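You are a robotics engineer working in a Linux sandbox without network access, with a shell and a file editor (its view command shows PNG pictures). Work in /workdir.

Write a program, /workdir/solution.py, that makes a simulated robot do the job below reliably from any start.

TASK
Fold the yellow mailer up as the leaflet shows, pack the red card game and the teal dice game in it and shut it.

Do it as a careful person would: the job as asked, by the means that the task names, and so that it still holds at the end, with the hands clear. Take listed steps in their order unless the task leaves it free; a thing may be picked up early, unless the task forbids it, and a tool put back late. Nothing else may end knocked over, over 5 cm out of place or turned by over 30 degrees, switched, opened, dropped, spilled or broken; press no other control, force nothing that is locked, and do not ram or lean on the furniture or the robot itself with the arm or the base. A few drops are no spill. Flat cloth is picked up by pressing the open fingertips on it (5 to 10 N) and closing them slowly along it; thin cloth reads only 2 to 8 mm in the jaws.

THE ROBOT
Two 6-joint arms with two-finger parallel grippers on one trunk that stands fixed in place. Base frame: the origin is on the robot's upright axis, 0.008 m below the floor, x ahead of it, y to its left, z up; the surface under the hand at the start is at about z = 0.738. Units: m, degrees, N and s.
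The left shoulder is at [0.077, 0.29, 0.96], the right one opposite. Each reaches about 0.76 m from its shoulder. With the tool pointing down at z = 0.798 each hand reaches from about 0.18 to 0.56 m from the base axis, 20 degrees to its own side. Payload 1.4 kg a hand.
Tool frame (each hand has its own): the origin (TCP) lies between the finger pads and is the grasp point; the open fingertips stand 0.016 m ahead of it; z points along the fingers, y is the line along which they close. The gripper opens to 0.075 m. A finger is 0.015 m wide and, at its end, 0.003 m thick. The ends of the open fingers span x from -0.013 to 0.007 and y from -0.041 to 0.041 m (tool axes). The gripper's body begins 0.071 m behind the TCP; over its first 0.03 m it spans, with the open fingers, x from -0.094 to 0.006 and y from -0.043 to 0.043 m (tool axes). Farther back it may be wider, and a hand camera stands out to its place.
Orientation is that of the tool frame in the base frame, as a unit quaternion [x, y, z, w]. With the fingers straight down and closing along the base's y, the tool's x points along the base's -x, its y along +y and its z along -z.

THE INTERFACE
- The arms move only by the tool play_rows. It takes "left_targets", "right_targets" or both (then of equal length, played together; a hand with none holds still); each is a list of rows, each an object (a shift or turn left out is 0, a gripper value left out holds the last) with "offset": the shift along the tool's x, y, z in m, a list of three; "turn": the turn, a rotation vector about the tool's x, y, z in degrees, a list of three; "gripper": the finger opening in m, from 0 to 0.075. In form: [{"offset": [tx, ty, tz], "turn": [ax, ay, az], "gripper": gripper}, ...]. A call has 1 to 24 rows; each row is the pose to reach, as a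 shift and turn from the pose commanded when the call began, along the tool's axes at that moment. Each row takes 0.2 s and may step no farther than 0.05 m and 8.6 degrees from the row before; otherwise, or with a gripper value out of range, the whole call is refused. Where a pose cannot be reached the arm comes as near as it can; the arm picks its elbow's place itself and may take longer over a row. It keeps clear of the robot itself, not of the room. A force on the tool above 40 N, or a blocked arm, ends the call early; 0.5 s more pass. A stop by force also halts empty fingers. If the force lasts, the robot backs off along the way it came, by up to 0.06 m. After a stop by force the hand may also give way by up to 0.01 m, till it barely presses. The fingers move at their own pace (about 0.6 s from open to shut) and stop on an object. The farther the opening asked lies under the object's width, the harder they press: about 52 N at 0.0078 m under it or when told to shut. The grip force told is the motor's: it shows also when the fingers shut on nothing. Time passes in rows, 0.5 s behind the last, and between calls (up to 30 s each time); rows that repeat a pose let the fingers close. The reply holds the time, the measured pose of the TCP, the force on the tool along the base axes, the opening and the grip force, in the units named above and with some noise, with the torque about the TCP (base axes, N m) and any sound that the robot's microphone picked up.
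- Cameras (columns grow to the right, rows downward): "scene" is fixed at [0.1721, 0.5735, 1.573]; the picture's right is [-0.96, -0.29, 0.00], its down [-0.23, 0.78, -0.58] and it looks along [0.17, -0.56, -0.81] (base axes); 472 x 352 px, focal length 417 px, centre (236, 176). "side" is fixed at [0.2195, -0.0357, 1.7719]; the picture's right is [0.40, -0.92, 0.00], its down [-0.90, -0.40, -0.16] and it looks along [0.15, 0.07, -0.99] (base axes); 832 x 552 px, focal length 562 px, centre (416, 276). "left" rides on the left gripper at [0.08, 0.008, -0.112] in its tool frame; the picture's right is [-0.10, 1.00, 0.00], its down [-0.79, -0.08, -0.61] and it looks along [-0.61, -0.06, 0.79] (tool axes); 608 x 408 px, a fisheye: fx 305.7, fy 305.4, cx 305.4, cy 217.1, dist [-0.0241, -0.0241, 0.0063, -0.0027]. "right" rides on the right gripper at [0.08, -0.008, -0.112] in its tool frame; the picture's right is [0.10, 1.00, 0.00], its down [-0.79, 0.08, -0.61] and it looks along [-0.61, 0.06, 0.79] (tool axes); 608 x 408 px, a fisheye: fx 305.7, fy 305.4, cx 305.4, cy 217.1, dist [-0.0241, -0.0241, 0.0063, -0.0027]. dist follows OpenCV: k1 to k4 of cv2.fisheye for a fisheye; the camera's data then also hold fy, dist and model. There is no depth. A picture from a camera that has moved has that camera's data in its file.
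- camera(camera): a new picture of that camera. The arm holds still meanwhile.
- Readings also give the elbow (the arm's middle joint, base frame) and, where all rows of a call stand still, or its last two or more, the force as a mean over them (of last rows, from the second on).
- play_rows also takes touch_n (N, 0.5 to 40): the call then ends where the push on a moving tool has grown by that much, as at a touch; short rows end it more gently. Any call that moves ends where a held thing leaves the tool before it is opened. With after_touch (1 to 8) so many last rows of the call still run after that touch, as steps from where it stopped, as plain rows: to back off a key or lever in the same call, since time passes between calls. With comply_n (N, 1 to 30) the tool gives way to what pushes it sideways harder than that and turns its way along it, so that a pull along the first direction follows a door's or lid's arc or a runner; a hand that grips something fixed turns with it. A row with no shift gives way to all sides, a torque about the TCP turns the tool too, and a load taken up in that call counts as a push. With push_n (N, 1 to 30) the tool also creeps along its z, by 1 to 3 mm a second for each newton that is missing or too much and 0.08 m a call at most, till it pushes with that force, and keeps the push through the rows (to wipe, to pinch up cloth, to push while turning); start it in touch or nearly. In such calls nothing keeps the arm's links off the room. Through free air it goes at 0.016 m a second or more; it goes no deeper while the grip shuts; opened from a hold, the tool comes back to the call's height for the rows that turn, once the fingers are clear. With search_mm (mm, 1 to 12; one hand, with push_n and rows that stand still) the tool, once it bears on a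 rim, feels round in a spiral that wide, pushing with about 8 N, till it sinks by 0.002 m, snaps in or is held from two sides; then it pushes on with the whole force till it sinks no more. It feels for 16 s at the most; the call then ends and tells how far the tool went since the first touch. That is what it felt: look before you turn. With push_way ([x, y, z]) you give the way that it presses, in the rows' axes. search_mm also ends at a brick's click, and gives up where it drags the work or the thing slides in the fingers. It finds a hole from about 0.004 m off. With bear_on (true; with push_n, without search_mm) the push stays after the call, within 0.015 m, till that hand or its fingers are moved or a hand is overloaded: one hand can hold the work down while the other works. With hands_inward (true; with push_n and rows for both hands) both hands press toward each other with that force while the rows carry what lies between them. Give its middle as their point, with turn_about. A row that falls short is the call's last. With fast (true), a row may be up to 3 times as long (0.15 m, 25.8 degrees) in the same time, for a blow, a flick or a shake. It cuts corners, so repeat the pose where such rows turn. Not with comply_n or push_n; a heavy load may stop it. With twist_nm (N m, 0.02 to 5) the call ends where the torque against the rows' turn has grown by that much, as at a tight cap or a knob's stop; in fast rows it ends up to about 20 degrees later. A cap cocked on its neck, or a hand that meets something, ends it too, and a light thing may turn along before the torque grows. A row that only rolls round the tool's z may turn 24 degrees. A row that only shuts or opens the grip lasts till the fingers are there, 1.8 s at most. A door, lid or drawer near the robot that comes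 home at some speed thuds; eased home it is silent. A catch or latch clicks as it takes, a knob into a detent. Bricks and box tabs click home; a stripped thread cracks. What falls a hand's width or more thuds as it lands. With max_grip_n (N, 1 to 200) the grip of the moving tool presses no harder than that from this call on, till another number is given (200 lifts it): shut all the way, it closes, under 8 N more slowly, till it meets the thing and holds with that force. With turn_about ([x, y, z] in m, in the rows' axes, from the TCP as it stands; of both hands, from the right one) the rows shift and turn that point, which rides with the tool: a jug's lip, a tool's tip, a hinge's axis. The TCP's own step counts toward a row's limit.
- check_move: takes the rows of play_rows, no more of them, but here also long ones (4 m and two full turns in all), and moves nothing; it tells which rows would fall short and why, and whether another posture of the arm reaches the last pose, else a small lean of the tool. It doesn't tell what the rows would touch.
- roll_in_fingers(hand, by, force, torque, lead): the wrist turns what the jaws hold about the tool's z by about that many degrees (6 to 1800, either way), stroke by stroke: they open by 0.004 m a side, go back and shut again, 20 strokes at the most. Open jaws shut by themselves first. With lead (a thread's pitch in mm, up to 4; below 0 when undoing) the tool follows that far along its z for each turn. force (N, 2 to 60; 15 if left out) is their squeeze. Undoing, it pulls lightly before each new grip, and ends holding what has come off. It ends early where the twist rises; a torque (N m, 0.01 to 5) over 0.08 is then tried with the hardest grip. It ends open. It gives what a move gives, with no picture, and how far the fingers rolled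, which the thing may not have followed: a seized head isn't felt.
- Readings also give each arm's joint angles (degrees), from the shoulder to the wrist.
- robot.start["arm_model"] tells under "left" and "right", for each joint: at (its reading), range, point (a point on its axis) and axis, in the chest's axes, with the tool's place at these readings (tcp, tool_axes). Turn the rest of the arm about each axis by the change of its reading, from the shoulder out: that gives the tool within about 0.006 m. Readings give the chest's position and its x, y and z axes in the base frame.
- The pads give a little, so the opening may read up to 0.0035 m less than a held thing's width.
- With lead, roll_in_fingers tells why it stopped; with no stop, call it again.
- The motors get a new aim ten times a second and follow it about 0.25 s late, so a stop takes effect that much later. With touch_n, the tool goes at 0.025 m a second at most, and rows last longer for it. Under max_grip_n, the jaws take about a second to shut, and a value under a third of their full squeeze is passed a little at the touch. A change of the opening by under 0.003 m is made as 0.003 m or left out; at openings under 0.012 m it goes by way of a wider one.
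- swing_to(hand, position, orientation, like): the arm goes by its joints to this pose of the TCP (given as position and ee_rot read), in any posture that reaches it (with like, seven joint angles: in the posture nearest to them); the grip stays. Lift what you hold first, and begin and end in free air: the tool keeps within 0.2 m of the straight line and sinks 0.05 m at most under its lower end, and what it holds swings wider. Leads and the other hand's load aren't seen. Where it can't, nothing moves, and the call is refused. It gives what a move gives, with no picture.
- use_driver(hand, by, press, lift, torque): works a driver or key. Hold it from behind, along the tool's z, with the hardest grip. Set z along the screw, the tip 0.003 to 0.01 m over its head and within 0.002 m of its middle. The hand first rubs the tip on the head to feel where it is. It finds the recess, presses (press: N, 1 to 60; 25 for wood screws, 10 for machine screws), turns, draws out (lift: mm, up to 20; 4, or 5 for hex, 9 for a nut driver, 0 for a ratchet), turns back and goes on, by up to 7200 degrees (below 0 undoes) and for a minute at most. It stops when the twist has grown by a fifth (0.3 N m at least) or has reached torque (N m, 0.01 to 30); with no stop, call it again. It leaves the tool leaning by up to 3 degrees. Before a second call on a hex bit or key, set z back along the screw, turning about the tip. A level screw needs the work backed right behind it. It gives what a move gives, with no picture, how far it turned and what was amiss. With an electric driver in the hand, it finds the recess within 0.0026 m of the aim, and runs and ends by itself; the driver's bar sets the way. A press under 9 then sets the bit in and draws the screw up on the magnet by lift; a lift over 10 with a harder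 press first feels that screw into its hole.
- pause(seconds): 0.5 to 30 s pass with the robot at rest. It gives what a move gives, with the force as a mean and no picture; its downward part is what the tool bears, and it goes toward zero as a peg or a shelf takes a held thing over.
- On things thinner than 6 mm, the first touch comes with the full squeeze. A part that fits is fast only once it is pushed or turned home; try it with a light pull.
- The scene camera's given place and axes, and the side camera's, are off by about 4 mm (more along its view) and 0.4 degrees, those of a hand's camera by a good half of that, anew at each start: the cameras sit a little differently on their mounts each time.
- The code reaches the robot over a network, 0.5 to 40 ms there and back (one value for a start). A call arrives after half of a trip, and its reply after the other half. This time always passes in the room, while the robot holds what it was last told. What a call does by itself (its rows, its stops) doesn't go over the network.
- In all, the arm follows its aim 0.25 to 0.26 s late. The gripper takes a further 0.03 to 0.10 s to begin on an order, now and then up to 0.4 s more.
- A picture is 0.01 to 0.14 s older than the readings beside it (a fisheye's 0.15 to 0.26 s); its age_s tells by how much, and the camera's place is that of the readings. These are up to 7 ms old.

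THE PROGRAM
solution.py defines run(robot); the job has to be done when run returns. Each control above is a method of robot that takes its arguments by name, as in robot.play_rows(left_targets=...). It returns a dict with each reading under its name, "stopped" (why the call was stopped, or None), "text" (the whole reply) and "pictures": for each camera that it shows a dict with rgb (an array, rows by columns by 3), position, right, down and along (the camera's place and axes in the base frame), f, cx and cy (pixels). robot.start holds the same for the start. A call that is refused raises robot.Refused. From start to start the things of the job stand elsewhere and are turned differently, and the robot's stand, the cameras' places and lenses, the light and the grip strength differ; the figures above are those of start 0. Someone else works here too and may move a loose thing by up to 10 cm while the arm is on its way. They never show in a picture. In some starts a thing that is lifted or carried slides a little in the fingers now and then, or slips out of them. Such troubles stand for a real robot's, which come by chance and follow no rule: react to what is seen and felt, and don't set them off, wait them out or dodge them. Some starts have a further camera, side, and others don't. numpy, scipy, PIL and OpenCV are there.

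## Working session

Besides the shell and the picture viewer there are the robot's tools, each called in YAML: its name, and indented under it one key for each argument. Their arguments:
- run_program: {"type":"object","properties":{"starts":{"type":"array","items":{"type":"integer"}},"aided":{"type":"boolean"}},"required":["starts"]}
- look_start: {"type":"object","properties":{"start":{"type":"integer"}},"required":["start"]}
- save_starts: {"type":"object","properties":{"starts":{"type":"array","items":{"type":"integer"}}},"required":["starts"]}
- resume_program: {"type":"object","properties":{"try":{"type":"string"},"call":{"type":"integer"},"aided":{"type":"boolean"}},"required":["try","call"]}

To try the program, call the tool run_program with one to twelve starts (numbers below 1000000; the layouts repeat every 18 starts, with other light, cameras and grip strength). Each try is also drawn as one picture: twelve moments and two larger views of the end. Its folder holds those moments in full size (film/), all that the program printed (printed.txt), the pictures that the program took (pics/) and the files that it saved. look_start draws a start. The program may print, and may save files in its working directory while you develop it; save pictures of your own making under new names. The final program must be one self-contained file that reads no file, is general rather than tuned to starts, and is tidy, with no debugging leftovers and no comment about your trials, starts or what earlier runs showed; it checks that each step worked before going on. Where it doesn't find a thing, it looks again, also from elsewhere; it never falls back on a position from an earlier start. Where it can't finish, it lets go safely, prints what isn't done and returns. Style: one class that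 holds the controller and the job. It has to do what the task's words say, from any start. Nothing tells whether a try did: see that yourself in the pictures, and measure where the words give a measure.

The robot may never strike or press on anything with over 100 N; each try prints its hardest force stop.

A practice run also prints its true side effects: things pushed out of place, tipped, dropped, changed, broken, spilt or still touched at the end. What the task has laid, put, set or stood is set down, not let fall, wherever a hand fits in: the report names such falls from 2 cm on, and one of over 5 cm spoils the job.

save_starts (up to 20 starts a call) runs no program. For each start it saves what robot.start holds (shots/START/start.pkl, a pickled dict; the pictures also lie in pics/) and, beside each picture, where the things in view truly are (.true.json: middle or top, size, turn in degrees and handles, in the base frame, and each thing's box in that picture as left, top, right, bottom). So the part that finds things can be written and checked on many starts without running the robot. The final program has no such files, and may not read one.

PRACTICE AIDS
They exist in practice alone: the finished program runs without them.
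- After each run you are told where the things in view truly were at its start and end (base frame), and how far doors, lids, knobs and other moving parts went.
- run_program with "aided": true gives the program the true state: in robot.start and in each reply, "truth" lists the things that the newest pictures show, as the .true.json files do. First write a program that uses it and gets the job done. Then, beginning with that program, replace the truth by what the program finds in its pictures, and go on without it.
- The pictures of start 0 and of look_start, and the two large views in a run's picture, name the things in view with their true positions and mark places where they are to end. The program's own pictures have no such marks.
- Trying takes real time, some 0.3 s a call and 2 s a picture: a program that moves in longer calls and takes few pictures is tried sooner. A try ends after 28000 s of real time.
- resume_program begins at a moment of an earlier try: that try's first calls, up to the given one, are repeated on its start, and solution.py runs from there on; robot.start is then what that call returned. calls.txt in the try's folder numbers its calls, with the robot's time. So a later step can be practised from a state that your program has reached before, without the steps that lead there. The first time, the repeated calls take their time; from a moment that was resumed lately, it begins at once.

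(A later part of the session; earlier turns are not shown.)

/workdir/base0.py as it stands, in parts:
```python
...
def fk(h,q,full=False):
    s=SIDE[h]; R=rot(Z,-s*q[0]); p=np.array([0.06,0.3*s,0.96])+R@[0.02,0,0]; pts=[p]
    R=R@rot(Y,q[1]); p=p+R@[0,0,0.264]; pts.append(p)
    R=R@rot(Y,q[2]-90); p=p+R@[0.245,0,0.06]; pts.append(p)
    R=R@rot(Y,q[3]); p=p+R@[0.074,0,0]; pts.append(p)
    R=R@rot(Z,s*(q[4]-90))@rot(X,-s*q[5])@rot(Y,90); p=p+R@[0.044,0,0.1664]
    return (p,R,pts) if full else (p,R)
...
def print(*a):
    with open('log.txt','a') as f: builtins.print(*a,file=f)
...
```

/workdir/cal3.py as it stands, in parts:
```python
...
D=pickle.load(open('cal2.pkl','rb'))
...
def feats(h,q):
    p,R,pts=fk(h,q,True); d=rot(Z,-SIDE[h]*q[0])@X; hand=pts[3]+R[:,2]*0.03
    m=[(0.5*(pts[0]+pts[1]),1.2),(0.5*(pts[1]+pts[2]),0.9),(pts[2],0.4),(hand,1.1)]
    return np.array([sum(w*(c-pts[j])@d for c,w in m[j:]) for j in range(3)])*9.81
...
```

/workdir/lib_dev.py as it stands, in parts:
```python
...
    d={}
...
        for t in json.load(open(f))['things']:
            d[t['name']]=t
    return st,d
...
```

```bash
cd /workdir && cat > cal4.py <<'E'
exec(open('cal3.py').read().split("for name,use")[0])
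for name,use in (('base',0),('base+sag',1),('base+sag+backlash',2)):
  print(name)
  for (s,h),rows in D.items():
    g=[r for r in rows if r['good']]
    for i,r in enumerate(rows): r['f']=feats(h,r['q']); r['sg']=np.sign(r['q']-(rows[i-1]['q'] if i else r['qp']))
    def res(x):
        o=[]
        for r in g:
            q=r['q']+x[:6]
            if use>=1: q[1:4]+=x[12:15]*(r['f']-[7,5,0.7])
            if use==2: q+=x[15:21]*r['sg']
            p,R=fk(h,q); p=p+R@x[6:9]/1000+x[21:24]/1000; R=R@Rot.from_rotvec(np.radians(x[9:12])).as_matrix()
            o.append(np.r_[(p-r['pt'])*1000,np.degrees(Rot.from_matrix(R@r['Rt'].T).as_rotvec())*4])
        return np.r_[np.ravel(o),x[:6]/3,x[6:9]/2.5,x[9:12]/.25,x[12:21]/1.,x[21:]/20]
    r=least_squares(res,np.zeros(24),loss='soft_l1'); e=r.fun[:-24].reshape(-1,6)/[1,1,1,4,4,4]
    print(s,h,'mad',np.round(np.median(abs(e),0)*1.48,2),'mnt',np.round(r.x[6:12],1),'sag',np.round(r.x[12:15],2),np.round(r.x[15:21],2) if use>1 else np.round(r.x[:6],1),np.round(r.x[21:]))
E
python3 cal4.py
```

```text
right hand out of reach, approached as far as the arm can row 5 (row 5: joint 4 at its end (1 is at the shoulder); short by 0.003 m and 8.0 degrees)
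base
16 left mad [0.94 1.54 0.8  0.16 0.12 0.23] mnt [ 5.6  3.5 -5.1 -0.1 -0.2 -0. ] sag [-0.  0.  0.] [ 0.4 -0.   0.1  2.3  2.3  3.4] [10. -2.  0.]
16 right mad [1.   1.1  1.   0.17 0.2  0.18] mnt [-0.   0.6  1.8 -0.3 -0.3 -0. ] sag [-0. -0. -0.] [-1.  -0.4  1.7  1.8 -1.9 -1.8] [17.  1.  3.]
13 left mad [0.7  1.41 0.5  0.2  0.25 0.18] mnt [ 2.8  2.4  3.3 -0.  -0.2  0. ] sag [-0. -0.  0.] [ 0.   0.1 -0.1  2.9  1.1 -2.8] [12. -5. -1.]
13 right mad [0.52 1.34 1.47 0.17 0.15 0.2 ] mnt [ 1.9 -0.6  0.6  0.1 -0.2  0. ] sag [-0.  0. -0.] [-1.1 -0.5  1.2 -0.8 -2.  -0.6] [2. 2. 3.]
1 left mad [1.   1.53 1.14 0.24 0.2  0.27] mnt [ 2.1 -0.3  4.  -0.2 -0.3  0. ] sag [ 0. -0.  0.] [-0.6  0.7 -0.4  0.6  0.4 -2.9] [ 1. -7.  5.]
1 right mad [0.8  1.   0.99 0.18 0.19 0.16] mnt [ 3.4  2.4 -1.  -0.1 -0.1 -0. ] sag [ 0.  0. -0.] [-0.6 -0.2  0.7 -0.3 -1.3  1.6] [1. 1. 1.]
base+sag
16 left mad [0.78 1.32 0.68 0.19 0.16 0.24] mnt [ 5.6  3.3 -4.5  0.  -0.2 -0. ] sag [ 0.04 -0.01  1.04] [ 0.5 -0.3  0.1  3.1  2.4  3.5] [11. -2.  0.]
16 right mad [0.89 1.04 0.9  0.12 0.12 0.17] mnt [-0.2  0.5  2.4 -0.4 -0.3 -0. ] sag [ 0.05 -0.04  0.67] [-0.9 -0.7  1.5  2.6 -1.9 -1.6] [17. -0.  1.]
13 left mad [0.66 1.38 0.61 0.24 0.16 0.19] mnt [ 2.5  2.6  3.4 -0.  -0.2  0. ] sag [0.06 0.05 0.69] [ 0.1 -0.5  0.2  3.4  1.1 -2.8] [13. -5. -3.]
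13 right mad [0.51 1.29 1.35 0.17 0.13 0.17] mnt [ 1.8 -1.   1.1  0.  -0.2  0. ] sag [0.06 0.01 0.72] [-1.  -0.9  1.2 -0.1 -1.9 -0.4] [3. 1. 2.]
1 left mad [0.59 1.56 0.94 0.22 0.21 0.25] mnt [ 1.9  0.1  4.4 -0.2 -0.3  0. ] sag [0.06 0.03 1.27] [-0.4  0.1 -0.1  1.4  0.5 -2.6] [ 2. -6.  3.]
1 right mad [0.38 1.06 1.24 0.2  0.14 0.15] mnt [ 3.4  2.3 -0.2 -0.1 -0.1 -0. ] sag [0.01 0.15 0.58] [-0.5 -0.2  0.6  0.  -1.2  1.6] [1. 0. 2.]
base+sag+backlash
16 left mad [0.8  0.5  0.51 0.14 0.17 0.13] mnt [ 5.3  3.  -5.1  0.1 -0.2 -0. ] sag [0.04 0.05 0.93] [-0.16 -0.05  0.03  0.01 -0.08 -0.01] [ 9. -2.  1.]
16 right mad [0.87 0.69 1.17 0.14 0.11 0.07] mnt [-0.5  0.7  1.7 -0.4 -0.3 -0. ] sag [ 0.03 -0.02  0.6 ] [-0.14 -0.02 -0.02 -0.04 -0.03 -0.04] [16.  0.  1.]
13 left mad [0.66 1.14 0.72 0.18 0.11 0.13] mnt [ 2.5  2.5  3.3 -0.  -0.2  0. ] sag [0.07 0.1  0.85] [-0.07 -0.05 -0.01 -0.08 -0.01 -0.09] [12. -5. -3.]
13 right mad [0.5  0.55 1.32 0.2  0.17 0.11] mnt [ 1.6 -0.4  0.3  0.  -0.3  0. ] sag [ 0.1  -0.09  0.7 ] [-0.15 -0.11 -0.02  0.01 -0.04 -0.02] [2. 1. 1.]
1 left mad [0.53 0.96 0.74 0.22 0.21 0.11] mnt [ 1.7 -0.2  4.  -0.1 -0.3  0. ] sag [ 0.11 -0.03  1.15] [-0.12 -0.09  0.01 -0.02 -0.01 -0.02] [ 1. -5.  3.]
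1 right mad [0.52 0.87 0.97 0.21 0.08 0.11] mnt [ 3.4  2.3 -0.5 -0.1 -0.1 -0. ] sag [0.02 0.2  0.48] [-0.07  0.01  0.03 -0.07  0.   -0.05] [1. 0. 1.]
```

```bash
cd /workdir
python3 - <<'E'
import cv2,numpy as np,glob
fs=[sorted(glob.glob('runs/010_start16/pics/*right.png'))[-1],sorted(glob.glob('runs/009_start16/pics/*right.png'))[-1],'shots/0/pics/000_left.png','shots/6/pics/000_scene.png','shots/9/pics/000_left.png','shots/3/pics/000_scene.png']
o=[]
for f in fs:
    im=cv2.resize(cv2.imread(f),(608,408)); g=cv2.GaussianBlur(im.astype('f4'),(0,0),1)+4
    sat=1-g[...,0]/g[...,1]; hue=g[...,1]/g[...,2]
    o.append(np.vstack([im,cv2.applyColorMap((np.clip(sat,0,1)*255).astype('u1'),cv2.COLORMAP_JET)]))
cv2.imwrite('v/m.png',cv2.resize(np.vstack([np.hstack(o[:3]),np.hstack(o[3:])]),None,fx=0.75,fy=0.75,interpolation=cv2.INTER_AREA))
E
```

```text
(no output)
```

View /workdir/v/m.png

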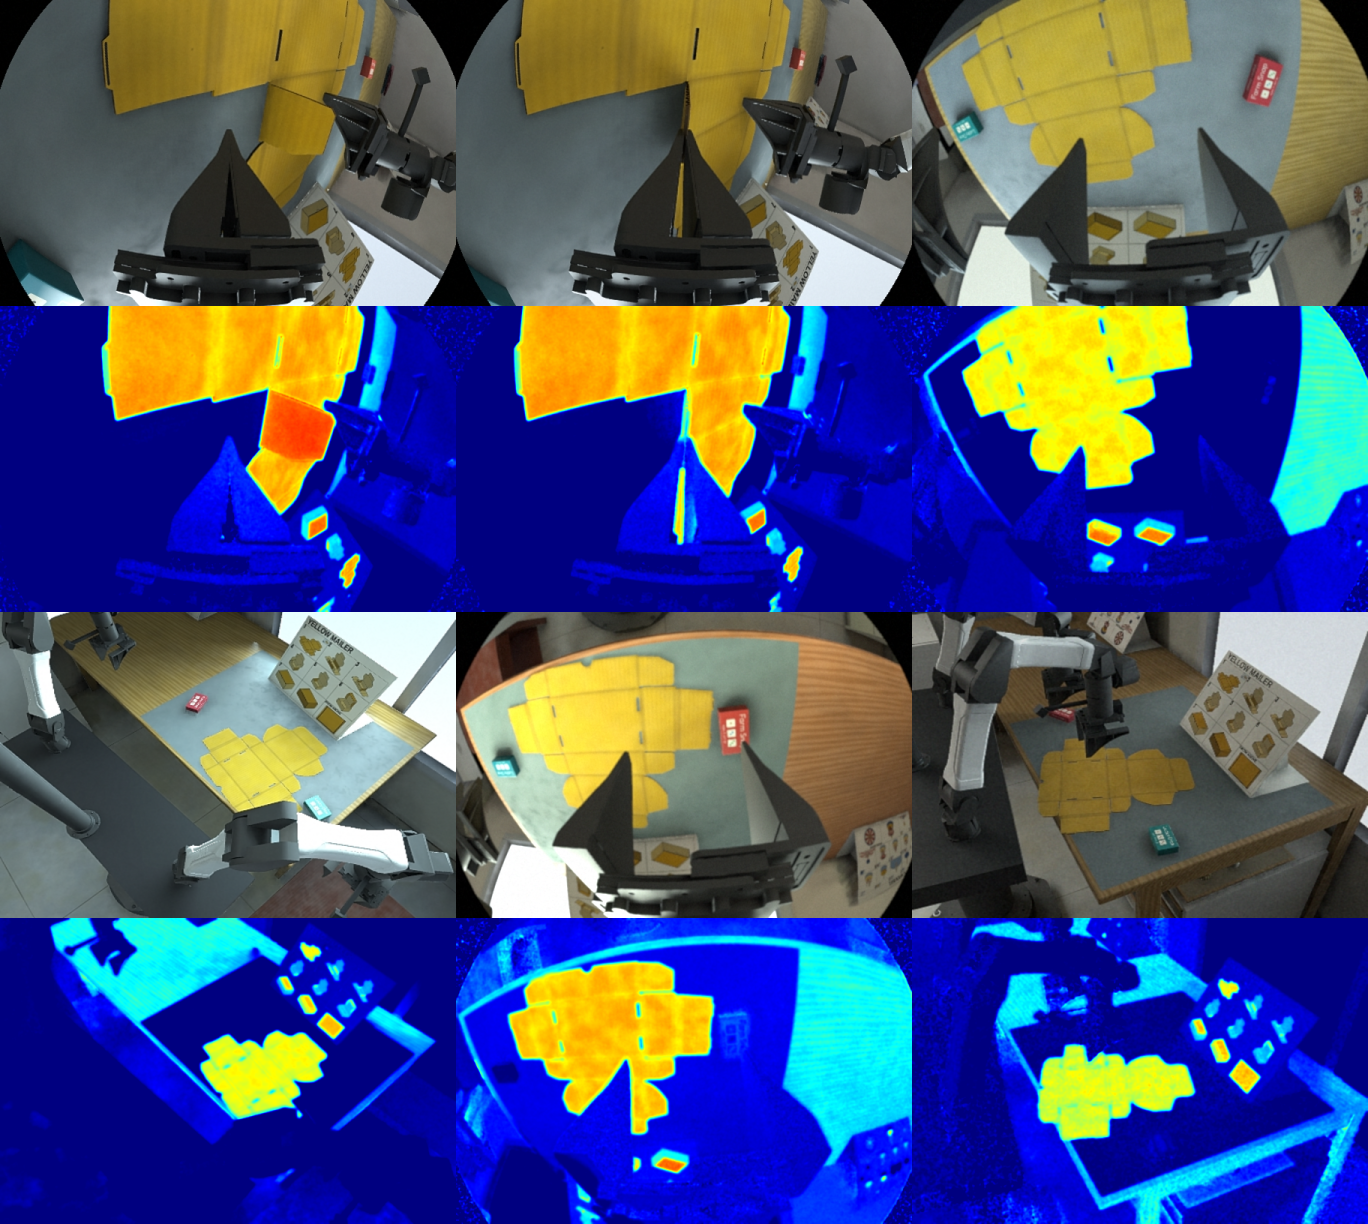

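```bash
cd /workdir && ls && cat base0.py && cat lib_dev.py && ls runs
```

```text
base0.py
cal1.pkl
cal1.py
cal2.pkl
cal2.py
cal3.py
cal4.py
kin0.py
last.sh
lib_dev.py
mont.py
pics
runs
shots
solution.py
start0
v
import numpy as np, time, pickle
np.set_printoptions(suppress=True,precision=4,linewidth=200)
from scipy.spatial.transform import Rotation as Rot
DOWN=np.array([[-1,0,0],[0,1,0],[0,0,-1.]])
def rot(ax,deg): return Rot.from_rotvec(np.radians(deg)*np.array(ax,float)/np.linalg.norm(ax)).as_matrix()
X,Y,Z=np.eye(3)
class C:
    def __init__(s,robot):
        s.r=robot; s.last=robot.start
        s.cmd={h:s.meas(h) for h in('left','right')}
    def meas(s,h): return np.array(s.last[h+'_position']),Rot.from_quat(s.last[h+'_ee_rot']).as_matrix()
    def move(s,left=None,right=None,step=0.04,dstep=8,hold=0,**kw):
        T={h:t for h,t in(('left',left),('right',right)) if t is not None}
        n=1
        for h,t in T.items():
            p0,R0=s.cmd[h]
            n=max(n,int(np.ceil(np.linalg.norm(np.array(t[0])-p0)/step)),int(np.ceil(np.degrees(Rot.from_matrix(R0.T@t[1]).magnitude())/dstep)))
        path={}
        for h,t in T.items():
            p0,R0=s.cmd[h]; rv=Rot.from_matrix(R0.T@t[1]).as_rotvec()
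            path[h]=[(p0+(np.array(t[0])-p0)*k/n,R0@Rot.from_rotvec(rv*k/n).as_matrix(),t[2] if len(t)>2 else None) for k in list(range(1,n+1))+[n]*hold]
        return s.play(path,**kw)
    def play(s,path,**kw):
        n=len(next(iter(path.values())))
        for i in range(0,n,24):
            a={}
            for h,P in path.items():
                p0,R0=s.cmd[h]; rows=[]
                for p,R,g in P[i:i+24]:
                    row={'offset':(R0.T@(p-p0)).tolist(),'turn':np.degrees(Rot.from_matrix(R0.T@R).as_rotvec()).tolist()}
                    if g is not None: row['gripper']=float(g)
                    rows.append(row)
                a[h+'_targets']=rows; s.cmd[h]=(p,R)
            s.last=s.r.play_rows(**a,**kw)
            if s.last['stopped']:
                print('STOP',s.last['stopped']); break
        return s.last
    def swing(s,h,p,R,**kw):
        s.last=s.r.swing_to(hand=h,position=list(map(float,p)),orientation=Rot.from_matrix(R).as_quat().tolist(),**kw)
        s.cmd[h]=(np.array(p,float),R)
        return s.last
    def show(s,tag=''):
        for h in('left','right'):
            p,R=s.meas(h); pc,Rc=s.cmd[h]
            print(tag,'t',s.last['time'],h,'p',p,'err mm',np.round((p-pc)*1000,1),'deg',np.round(np.degrees(Rot.from_matrix(R@Rc.T).as_rotvec()),1),'F',s.last[h+'_ft_force'],'w',s.last[h+'_width'],'q',s.last[h+'_joint angles'])
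SIDE={'left':1,'right':-1}
LIM=np.array([[-148,173],[-88,118],[2,175],[-88,88],[2,178],[-118,118.]])
def fk(h,q,full=False):
    s=SIDE[h]; R=rot(Z,-s*q[0]); p=np.array([0.06,0.3*s,0.96])+R@[0.02,0,0]; pts=[p]
    R=R@rot(Y,q[1]); p=p+R@[0,0,0.264]; pts.append(p)
    R=R@rot(Y,q[2]-90); p=p+R@[0.245,0,0.06]; pts.append(p)
    R=R@rot(Y,q[3]); p=p+R@[0.074,0,0]; pts.append(p)
    R=R@rot(Z,s*(q[4]-90))@rot(X,-s*q[5])@rot(Y,90); p=p+R@[0.044,0,0.1664]
    return (p,R,pts) if full else (p,R)
def ik(h,p,R):
    s=SIDE[h]; W=np.array(p)-R@[0.044,0,0.1664]-[0.06,0.3*s,0.96]
    a=np.degrees(np.arctan2(W[1],W[0])); A=rot(Z,a); z=A.T@R[:,2]
    yaw=np.degrees(np.arcsin(np.clip(z[1],-1,1))); pitch=np.degrees(np.arctan2(-z[2],z[0]))
    B=A@rot(Y,pitch); M=(B@rot(Z,yaw)).T@R@rot(Y,-90); roll=np.degrees(np.arctan2(M[2,1],M[1,1]))
    w=A.T@(W-B@[0.074,0,0]); r,hh=w[0]-0.02,w[2]
    L1,L2=0.264,np.hypot(0.245,0.06); d=np.hypot(r,hh)
    if d>L1+L2: return None
    e=np.degrees(np.arccos(np.clip((L1*L1+d*d-L2*L2)/(2*L1*d),-1,1))); q2=90-np.degrees(np.arctan2(hh,r))-e
    q4=180-np.degrees(np.arccos(np.clip((L1*L1+L2*L2-d*d)/(2*L1*L2),-1,1)))+np.degrees(np.arctan2(0.06,0.245))
    return np.array([-s*a,q2,q4,pitch-q2-q4+90,90+s*yaw,-s*roll])
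def margin(h,p,R):
    q=ik(h,p,R)
    return -99 if q is None else min((q-LIM[:,0]).min(),(LIM[:,1]-q).min())
def frame(z,x):
    z=np.array(z,float)/np.linalg.norm(z); x=np.array(x,float); x=x-z*(x@z); x/=np.linalg.norm(x)
    return np.stack([x,np.cross(z,x),z],1)
AB={'right outer wall':'Ro','right wall top':'Rt','right inner wall':'Ri','left outer wall':'Lo','left wall top':'Lt','left inner wall':'Li','front wall':'F','back wall':'B','left front ear':'LFe','right front ear':'RFe','left back ear':'LBe','right back ear':'RBe','lid':'lid','left lid wing':'Lw','right lid wing':'Rw','tuck flap':'tuck'}
def tr(r):
    o=''; A={}
    for t in r.get('truth',[]):
        if t['name']=='yellow mailer': o+=f"M{t['centre']} yaw {t['yaw']} tilt {t['tilt']} "
        elif 'now' in t: A[AB[t['name'][14:]]]=t['now']
    return o+' '.join(f'{k}={A[k]:.0f}' for k in AB.values() if k in A)
import builtins
def print(*a):
    with open('log.txt','a') as f: builtins.print(*a,file=f)
def ang(r):
    return {AB[t['name'][14:]]:t['now'] for t in r.get('truth',[]) if 'now' in t}
import numpy as np, cv2, json, glob, pickle
def load(s):
    st=pickle.load(open(f'/workdir/shots/{s}/start.pkl','rb'))
    d={}
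    for f in glob.glob(f'/workdir/shots/{s}/pics/*.true.json'):
        for t in json.load(open(f))['things']:
            d[t['name']]=t
    return st,d
def project(c,P):
    P=np.asarray(P,float)-np.array(c['position'])
    x=P@np.array(c['right']);y=P@np.array(c['down']);z=P@np.array(c['along'])
    if c.get('model')=='fisheye':
        r=np.hypot(x,y)+1e-12; th=np.arctan2(r,z); k=c['dist']
        td=th*(1+k[0]*th**2+k[1]*th**4+k[2]*th**6+k[3]*th**8)
        return np.stack([c['cx']+c['f']*td*x/r,c['cy']+c['fy']*td*y/r],-1)
    return np.stack([c['cx']+c['f']*x/z,c['cy']+c.get('fy',c['f'])*y/z],-1)
002_start2
003_start16
004_start16
005_start16
006_start16
007_start16
008_start16
009_start16
010_start16
011_start1
011_start13
011_start16
```

```bash
cd /workdir && cat cal1.py && cat cal4.py && cat solution.py | tail -80
```

```text
from base0 import *
from builtins import print
from lib_dev import *
from scipy.optimize import least_squares
from scipy.ndimage import map_coordinates
HALF=[(-123,11),(-123,90),(-121,90),(-119,122),(-106,148),(-70,148),None,(-62,160),(-59,215),None,(-18,215),(18,215),None,(59,215),(62,160),None,(71,148),(106,148),(119,122),(121,100),None,(134,103),(177,132),(224,132),(241,85),None,(252,78),(280,78),None,(301,56),(301,0)]
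def samples(HALF,ds=5):
    P=[];T=[]
    for s in(1,-1):
        for a,b in zip(HALF[:-1],HALF[1:]):
            if a is None or b is None: continue
            a=np.array(a,float);b=np.array(b,float);L=np.linalg.norm(b-a)
            if L<8: continue
            n=int(L/ds);t=(b-a)/L
            for k in range(n):
                p=a+(b-a)*(k+.5)/n; P.append([p[0],s*p[1],1.5]); T.append([-t[1],s*t[0],0])
    return np.array(P)/1000,np.array(T)
def yel(rgb):
    f=cv2.GaussianBlur(rgb.astype(np.float32),(0,0),0.8); return np.clip((f[...,0]+f[...,1])/2-f[...,2]-np.clip(f[...,0]-1.5*f[...,1],0,None)*2,0,None)
def camx(c,x):
    Q=Rot.from_rotvec(x[3:6]).as_matrix(); d=dict(c); d['position']=np.array(c['position'])+x[:3]
    for k in('right','down','along'): d[k]=Q@np.array(c[k])
    return d
def fit(c,O,yaw,HALF=HALF,x0=None):
    P,N=samples(HALF); Q=rot(Z,yaw); P=P@Q.T+O; N=N@Q.T
    f=yel(c['rgb']); x=np.zeros(6) if x0 is None else x0; top=np.percentile(f,90)
    for rng in (40,30,20,12,8,5,3,3) if x0 is None else (5,3,3):
        cc=camx(c,x); p=project(cc,P); t=project(cc,P+np.cross(Z,N)*1e-3)-p; n=np.c_[t[:,1],-t[:,0]]; n/=np.linalg.norm(n,axis=1)[:,None]
        n*=np.sign(((project(cc,P+N*1e-3)-p)*n).sum(1))[:,None]
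        s=np.arange(-rng-2,rng+2.1,0.5); q=p[:,None]+s[None,:,None]*n[:,None]
        v=map_coordinates(f,[q[...,1],q[...,0]],order=1,cval=np.nan); g=np.nan_to_num(v[:,:-4]-v[:,4:]); s=s[2:-2]
        gw=g*np.exp(-.5*(s/rng)**2); k=np.clip(gw.argmax(1),1,len(s)-2); i=np.arange(len(k)); ok=g[i,k]>0.3*top
        a,b,d=g[i,k-1],g[i,k],g[i,k+1]; off=s[k]+0.5*np.clip(0.5*(a-d)/(a-2*b+d-1e-9),-1,1); tg=p+off[:,None]*n
        r=least_squares(lambda x:np.r_[((project(camx(c,x),P[ok])-tg[ok])*n[ok]).sum(1),x*[30,30,30,5,5,5]*rng/4],x,loss='cauchy',f_scale=rng/6); x=r.x
    e=r.fun[:-6]
    return x,(abs(e)<1).sum(),ok.sum(),np.median(abs(e))
def truth(r):
    d={t['name']:t for t in r['truth']}
    a=np.array(d['yellow mailer left inner wall']['centre'])-d['yellow mailer right inner wall']['centre']
    return np.array(d['yellow mailer']['centre']),np.degrees(np.arctan2(-a[0],a[1]))
if __name__=='__main__':
    out={}
    for s in (16,13,1):
        rec=pickle.load(open(f'runs/011_start{s}/rec.pkl','rb')); O,yaw=truth({'truth':list(load(s)[1].values())})
        U,V=np.meshgrid(np.arange(0.31,-0.135,-0.0003),np.arange(0.23,-0.23,-0.0003),indexing='ij'); G=np.stack([U,V,U*0+0.0015],-1)@rot(Z,yaw).T+O
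        acc=np.zeros(U.shape+(3,));ws=np.zeros(U.shape)
        for i,e in enumerate(rec[1:]):
            for h in SIDE:
                c=e['pics'][h]; x,a,b,m=fit(c,O,yaw); out[s,i,h]=(x,a,b,m)
                if s==16: 
                    if i<8: print(s,i,h,np.round(x[:3]*1000,1),np.round(np.degrees(x[3:]),1),a,b,round(m,2))
                    if a>100 and m<0.6:
                        cc=camx(c,x);px=project(cc,G).astype(np.float32); im=cv2.remap(c['rgb'],px[...,0],px[...,1],cv2.INTER_CUBIC)
                        d=cc['position']-G; w=(d[...,2]/np.linalg.norm(d,axis=-1)**2)**6*(px[...,1]>2)*(px[...,1]<165)*(px[...,0]>60)*(px[...,0]<550)
                        acc+=im*w[...,None];ws+=w
        if s==16:
            o=(acc/(ws[...,None]+1e-12)).astype('uint8')[...,::-1].copy(); np.save('v/ortho.npy',o)
    pickle.dump(out,open('cal1.pkl','wb'))
exec(open('cal3.py').read().split("for name,use")[0])
for name,use in (('base',0),('base+sag',1),('base+sag+backlash',2)):
  print(name)
  for (s,h),rows in D.items():
    g=[r for r in rows if r['good']]
    for i,r in enumerate(rows): r['f']=feats(h,r['q']); r['sg']=np.sign(r['q']-(rows[i-1]['q'] if i else r['qp']))
    def res(x):
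        o=[]
        for r in g:
            q=r['q']+x[:6]
            if use>=1: q[1:4]+=x[12:15]*(r['f']-[7,5,0.7])
            if use==2: q+=x[15:21]*r['sg']
            p,R=fk(h,q); p=p+R@x[6:9]/1000+x[21:24]/1000; R=R@Rot.from_rotvec(np.radians(x[9:12])).as_matrix()
            o.append(np.r_[(p-r['pt'])*1000,np.degrees(Rot.from_matrix(R@r['Rt'].T).as_rotvec())*4])
        return np.r_[np.ravel(o),x[:6]/3,x[6:9]/2.5,x[9:12]/.25,x[12:21]/1.,x[21:]/20]
    r=least_squares(res,np.zeros(24),loss='soft_l1'); e=r.fun[:-24].reshape(-1,6)/[1,1,1,4,4,4]
    print(s,h,'mad',np.round(np.median(abs(e),0)*1.48,2),'mnt',np.round(r.x[6:12],1),'sag',np.round(r.x[12:15],2),np.round(r.x[15:21],2) if use>1 else np.round(r.x[:6],1),np.round(r.x[21:]))
    def play(s,path,**kw):
        n=len(next(iter(path.values())))
        for i in range(0,n,24):
            a={}
            for h,P in path.items():
                p0,R0=s.cmd[h]; rows=[]
                for p,R,g in P[i:i+24]:
                    row={'offset':(R0.T@(p-p0)).tolist(),'turn':np.degrees(Rot.from_matrix(R0.T@R).as_rotvec()).tolist()}
                    if g is not None: row['gripper']=float(g)
                    rows.append(row)
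                a[h+'_targets']=rows; s.cmd[h]=(p,R)
            s.last=s.r.play_rows(**a,**kw)
            if s.last['stopped']:
                print('STOP',s.last['stopped']); break
        return s.last
    def swing(s,h,p,R,**kw):
        s.last=s.r.swing_to(hand=h,position=list(map(float,p)),orientation=Rot.from_matrix(R).as_quat().tolist(),**kw)
        s.cmd[h]=(np.array(p,float),R)
        return s.last
    def show(s,tag=''):
        for h in('left','right'):
            p,R=s.meas(h); pc,Rc=s.cmd[h]
            print(tag,'t',s.last['time'],h,'p',p,'err mm',np.round((p-pc)*1000,1),'deg',np.round(np.degrees(Rot.from_matrix(R@Rc.T).as_rotvec()),1),'F',s.last[h+'_ft_force'],'w',s.last[h+'_width'],'q',s.last[h+'_joint angles'])
SIDE={'left':1,'right':-1}
LIM=np.array([[-148,173],[-88,118],[2,175],[-88,88],[2,178],[-118,118.]])
def fk(h,q,full=False):
    s=SIDE[h]; R=rot(Z,-s*q[0]); p=np.array([0.06,0.3*s,0.96])+R@[0.02,0,0]; pts=[p]
    R=R@rot(Y,q[1]); p=p+R@[0,0,0.264]; pts.append(p)
    R=R@rot(Y,q[2]-90); p=p+R@[0.245,0,0.06]; pts.append(p)
    R=R@rot(Y,q[3]); p=p+R@[0.074,0,0]; pts.append(p)
    R=R@rot(Z,s*(q[4]-90))@rot(X,-s*q[5])@rot(Y,90); p=p+R@[0.044,0,0.1664]
    return (p,R,pts) if full else (p,R)
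def ik(h,p,R):
    s=SIDE[h]; W=np.array(p)-R@[0.044,0,0.1664]-[0.06,0.3*s,0.96]
    a=np.degrees(np.arctan2(W[1],W[0])); A=rot(Z,a); z=A.T@R[:,2]
    yaw=np.degrees(np.arcsin(np.clip(z[1],-1,1))); pitch=np.degrees(np.arctan2(-z[2],z[0]))
    B=A@rot(Y,pitch); M=(B@rot(Z,yaw)).T@R@rot(Y,-90); roll=np.degrees(np.arctan2(M[2,1],M[1,1]))
    w=A.T@(W-B@[0.074,0,0]); r,hh=w[0]-0.02,w[2]
    L1,L2=0.264,np.hypot(0.245,0.06); d=np.hypot(r,hh)
    if d>L1+L2: return None
    e=np.degrees(np.arccos(np.clip((L1*L1+d*d-L2*L2)/(2*L1*d),-1,1))); q2=90-np.degrees(np.arctan2(hh,r))-e
    q4=180-np.degrees(np.arccos(np.clip((L1*L1+L2*L2-d*d)/(2*L1*L2),-1,1)))+np.degrees(np.arctan2(0.06,0.245))
    return np.array([-s*a,q2,q4,pitch-q2-q4+90,90+s*yaw,-s*roll])
def margin(h,p,R):
    q=ik(h,p,R)
    return -99 if q is None else min((q-LIM[:,0]).min(),(LIM[:,1]-q).min())
def frame(z,x):
    z=np.array(z,float)/np.linalg.norm(z); x=np.array(x,float); x=x-z*(x@z); x/=np.linalg.norm(x)
    return np.stack([x,np.cross(z,x),z],1)
AB={'right outer wall':'Ro','right wall top':'Rt','right inner wall':'Ri','left outer wall':'Lo','left wall top':'Lt','left inner wall':'Li','front wall':'F','back wall':'B','left front ear':'LFe','right front ear':'RFe','left back ear':'LBe','right back ear':'RBe','lid':'lid','left lid wing':'Lw','right lid wing':'Rw','tuck flap':'tuck'}
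def tr(r):
    o=''; A={}
    for t in r.get('truth',[]):
        if t['name']=='yellow mailer': o+=f"M{t['centre']} yaw {t['yaw']} tilt {t['tilt']} "
        elif 'now' in t: A[AB[t['name'][14:]]]=t['now']
    return o+' '.join(f'{k}={A[k]:.0f}' for k in AB.values() if k in A)
import builtins
def print(*a):
    with open('log.txt','a') as f: builtins.print(*a,file=f)
def ang(r):
    return {AB[t['name'][14:]]:t['now'] for t in r.get('truth',[]) if 'now' in t}
def run(robot):
    c=C(robot); T=[t for t in robot.start['truth'] if t['name']=='yellow mailer'][0]
    O=np.array(T['centre']); rng=np.random.default_rng(1); rec=[]
    def keep(tag,pics=None):
        rec.append(dict(tag=tag,cmd=dict(c.cmd),r={k:v for k,v in c.last.items() if k!='pictures'},pics=pics))
    park={h:([0.33,0.38*s,0.95],DOWN,0.075) for h,s in SIDE.items()}
    c.move(**park); keep('park',{k:robot.camera(camera=k)['pictures'][k] for k in('scene','side')})
    for i in range(22):
        P={}
        for h,s in SIDE.items():
            while True:
                R=rot(X,-s*rng.uniform(0,65))@rot(Y,rng.uniform(-30,15))@rot(Z,s*rng.uniform(-70,70))@DOWN
                p=O+[rng.uniform(0,0.22),s*rng.uniform(0.09,0.2),rng.uniform(0.07,0.2)]
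                cam=p+R@[0.08,0,-0.112]; d=R@[-0.45,0,0.89]; hit=cam-d*(cam[2]-O[2])/d[2]-O
                if margin(h,p,R)>8 and s*(cam[1]-O[1])>0.05 and cam[0]>0.2 and cam[2]>O[2]+0.1 and d[2]<-0.4 and abs(hit[1])<0.15 and -0.05<hit[0]<0.22 and s*((p-0.1*R[:,0])[1]-O[1])>0.05 and (p+R@[-0.09,0,-0.05])[2]>O[2]+0.09: break
            P[h]=(p,R,0.075 if i%3 else 0.0)
        c.move(**P,step=0.03,hold=2); print(i,c.last['stopped'],[k for k in c.last if 'short' in k])
        keep('view',{k:robot.camera(camera=k)['pictures'][k] for k in SIDE})
    pickle.dump(rec,open('rec.pkl','wb'))
```

View /workdir/start0/pics/000_scene.png

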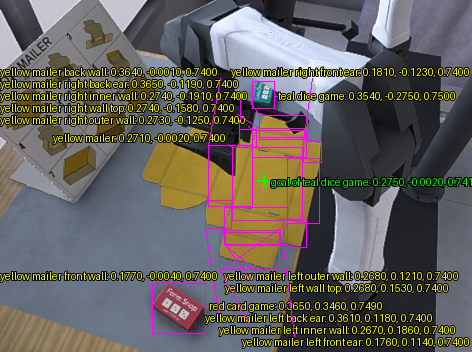

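```bash
cd /workdir && python -c "
from lib_dev import *
st,d=load(16)
for k,v in d.items(): print(k,{a:b for a,b in v.items() if a not in('name','box')})
print([k for k in st])
for s in range(18):
    st,d=load(s)
    print(s,[(k[:8],np.round(v['centre'],3).tolist(),v.get('yaw')) for k,v in d.items() if k in('yellow mailer','red card game','teal dice game')])
"; ls v
```

```text
yellow mailer {'centre': [0.316, -0.016, 0.735], 'size': [0.186, 0.128, 0.003], 'yaw': -90.0, 'tilt': 0, 'foot_top_z': [0.733, 0.736]}
red card game {'centre': [0.379, 0.344, 0.744], 'size': [0.088, 0.052, 0.022], 'yaw': 86.0, 'tilt': 0, 'foot_top_z': [0.733, 0.755]}
yellow mailer inside {'top': [0.32, -0.016, 0.736], 'size': [0.142, 0.101], 'yaw': -90.0}
teal dice game {'centre': [0.451, -0.341, 0.745], 'size': [0.08, 0.05, 0.024], 'yaw': -76.0, 'tilt': 0, 'foot_top_z': [0.733, 0.757]}
yellow mailer right outer wall {'centre': [0.317, -0.139, 0.735], 'moves': 'turns', 'axis': [-1.0, -0.01, 0.0], 'pivot': [0.317, -0.109, 0.735], 'now': 0.0, 'shut_open': [90.0, 0.0]}
yellow mailer right wall top {'centre': [0.317, -0.172, 0.735], 'moves': 'turns', 'axis': [-1.0, -0.01, 0.0], 'pivot': [0.317, -0.168, 0.735], 'now': 0.0, 'shut_open': [90.0, 0.0]}
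yellow mailer right inner wall {'centre': [0.317, -0.204, 0.735], 'handles': [[0.317, -0.225, 0.735]], 'moves': 'turns', 'axis': [-1.0, -0.01, 0.0], 'pivot': [0.317, -0.175, 0.735], 'now': 0.0, 'shut_open': [90.0, 0.0]}
yellow mailer right front ear {'centre': [0.225, -0.135, 0.735], 'handles': [[0.229, -0.158, 0.735]], 'moves': 'turns', 'axis': [-1.0, -0.01, 0.0], 'pivot': [0.222, -0.107, 0.735], 'now': -0.0, 'shut_open': [90.0, 0.0]}
yellow mailer left front ear {'centre': [0.223, 0.102, 0.735], 'handles': [[0.227, 0.125, 0.735]], 'moves': 'turns', 'axis': [1.0, 0.01, 0.0], 'pivot': [0.221, 0.073, 0.735], 'now': -0.0, 'shut_open': [90.0, 0.0]}
yellow mailer right back ear {'centre': [0.409, -0.134, 0.735], 'handles': [[0.405, -0.157, 0.735]], 'moves': 'turns', 'axis': [-1.0, -0.01, 0.0], 'pivot': [0.411, -0.105, 0.735], 'now': 0.0, 'shut_open': [90.0, 0.0]}
yellow mailer left outer wall {'centre': [0.315, 0.107, 0.735], 'moves': 'turns', 'axis': [1.0, 0.01, 0.0], 'pivot': [0.316, 0.077, 0.735], 'now': 0.0, 'shut_open': [90.0, 0.0]}
yellow mailer left wall top {'centre': [0.315, 0.14, 0.735], 'moves': 'turns', 'axis': [1.0, 0.01, 0.0], 'pivot': [0.315, 0.136, 0.735], 'now': 0.0, 'shut_open': [90.0, 0.0]}
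yellow mailer left inner wall {'centre': [0.315, 0.172, 0.735], 'handles': [[0.315, 0.193, 0.735]], 'moves': 'turns', 'axis': [1.0, 0.01, 0.0], 'pivot': [0.315, 0.143, 0.735], 'now': 0.0, 'shut_open': [90.0, 0.0]}
yellow mailer front wall {'centre': [0.223, -0.017, 0.735], 'moves': 'turns', 'axis': [-0.01, 1.0, 0.0], 'pivot': [0.252, -0.016, 0.735], 'now': 0.0, 'shut_open': [90.0, 0.0]}
yellow mailer back wall {'centre': [0.41, -0.015, 0.735], 'moves': 'turns', 'axis': [0.01, -1.0, 0.0], 'pivot': [0.38, -0.016, 0.735], 'now': -0.0, 'shut_open': [90.0, 0.0]}
yellow mailer left back ear {'centre': [0.408, 0.103, 0.735], 'handles': [[0.403, 0.126, 0.735]], 'moves': 'turns', 'axis': [1.0, 0.01, 0.0], 'pivot': [0.41, 0.074, 0.735], 'now': 0.0, 'shut_open': [90.0, 0.0]}
['stopped', 'text', 'time', 'left_position', 'left_ee_rot', 'left_ft_force', 'left_moment', 'left_width', 'left_gripper_force', 'left_joint angles', 'left_elbow', 'right_position', 'right_ee_rot', 'right_ft_force', 'right_moment', 'right_width', 'right_gripper_force', 'right_joint angles', 'right_elbow', 'chest position', 'chest axes', 'pictures', 'arm_model']
0 [('yellow m', [0.271, -0.002, 0.74], -89.0), ('red card', [0.365, 0.346, 0.749], 164.0), ('teal dic', [0.354, -0.275, 0.75], -86.0)]
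1 [('yellow m', [0.399, 0.039, 0.741], -83.0), ('red card', [0.463, 0.343, 0.751], -125.0), ('teal dic', [0.468, -0.292, 0.752], -99.0)]
2 [('yellow m', [0.448, 0.007, 0.741], -97.0), ('red card', [0.501, 0.255, 0.751], -3.0), ('teal dic', [0.508, -0.324, 0.752], -93.0)]
3 [('yellow m', [0.369, -0.066, 0.733], -104.0), ('red card', [0.392, 0.307, 0.743], 127.0), ('teal dic', [0.482, -0.372, 0.744], -94.0)]
4 [('yellow m', [0.307, 0.066, 0.732], -93.0), ('red card', [0.342, 0.428, 0.742], -91.0), ('teal dic', [0.405, -0.222, 0.743], 178.0)]
5 [('yellow m', [0.422, -0.061, 0.724], -93.0), ('red card', [0.533, 0.273, 0.734], -158.0), ('teal dic', [0.478, -0.402, 0.735], -83.0)]
6 [('yellow m', [0.453, -0.159, 0.727], -103.0), ('red card', [0.563, 0.219, 0.736], -160.0), ('teal dic', [0.493, -0.415, 0.737], -110.0)]
7 [('yellow m', [0.279, -0.027, 0.734], -79.0), ('red card', [0.395, 0.32, 0.744], -63.0), ('teal dic', [0.345, -0.326, 0.745], -104.0)]
8 [('yellow m', [0.33, 0.031, 0.738], -100.0), ('red card', [0.386, 0.392, 0.748], 81.0), ('teal dic', [0.393, -0.289, 0.749], -88.0)]
9 [('yellow m', [0.404, 0.038, 0.723], -97.0), ('red card', [0.449, 0.294, 0.732], 3.0), ('teal dic', [0.456, -0.259, 0.733], -97.0)]
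10 [('yellow m', [0.248, -0.092, 0.732], -97.0), ('red card', [0.355, 0.287, 0.742], -93.0), ('teal dic', [0.326, -0.374, 0.743], -98.0)]
11 [('yellow m', [0.329, 0.039, 0.74], -86.0), ('red card', [0.442, 0.376, 0.75], -137.0), ('teal dic', [0.388, -0.253, 0.751], -73.0)]
12 [('yellow m', [0.468, -0.151, 0.722], -98.0), ('red card', [0.521, 0.215, 0.731], 42.0), ('teal dic', [0.527, -0.385, 0.732], -106.0)]
13 [('yellow m', [0.353, -0.056, 0.729], -84.0), ('red card', [0.413, 0.214, 0.738], -54.0), ('teal dic', [0.428, -0.361, 0.739], -91.0)]
14 [('yellow m', [0.279, 0.001, 0.732], -110.0), ('red card', [0.318, 0.365, 0.741], -106.0), ('teal dic', [0.339, -0.331, 0.742], -112.0)]
15 [('yellow m', [0.302, -0.163, 0.73], -89.0), ('red card', [0.454, 0.216, 0.74], -172.0), ('teal dic', [0.364, -0.436, 0.741], 93.0)]
16 [('yellow m', [0.316, -0.016, 0.735], -90.0), ('red card', [0.379, 0.344, 0.744], 86.0), ('teal dic', [0.451, -0.341, 0.745], -76.0)]
17 [('yellow m', [0.345, -0.143, 0.735], -96.0), ('red card', [0.391, 0.204, 0.744], -30.0), ('teal dic', [0.336, -0.41, 0.745], -85.0)]
leaf.png
m.png
ortho.npy
rect15.png
rect2.png
rect5.png
scenes.png
```

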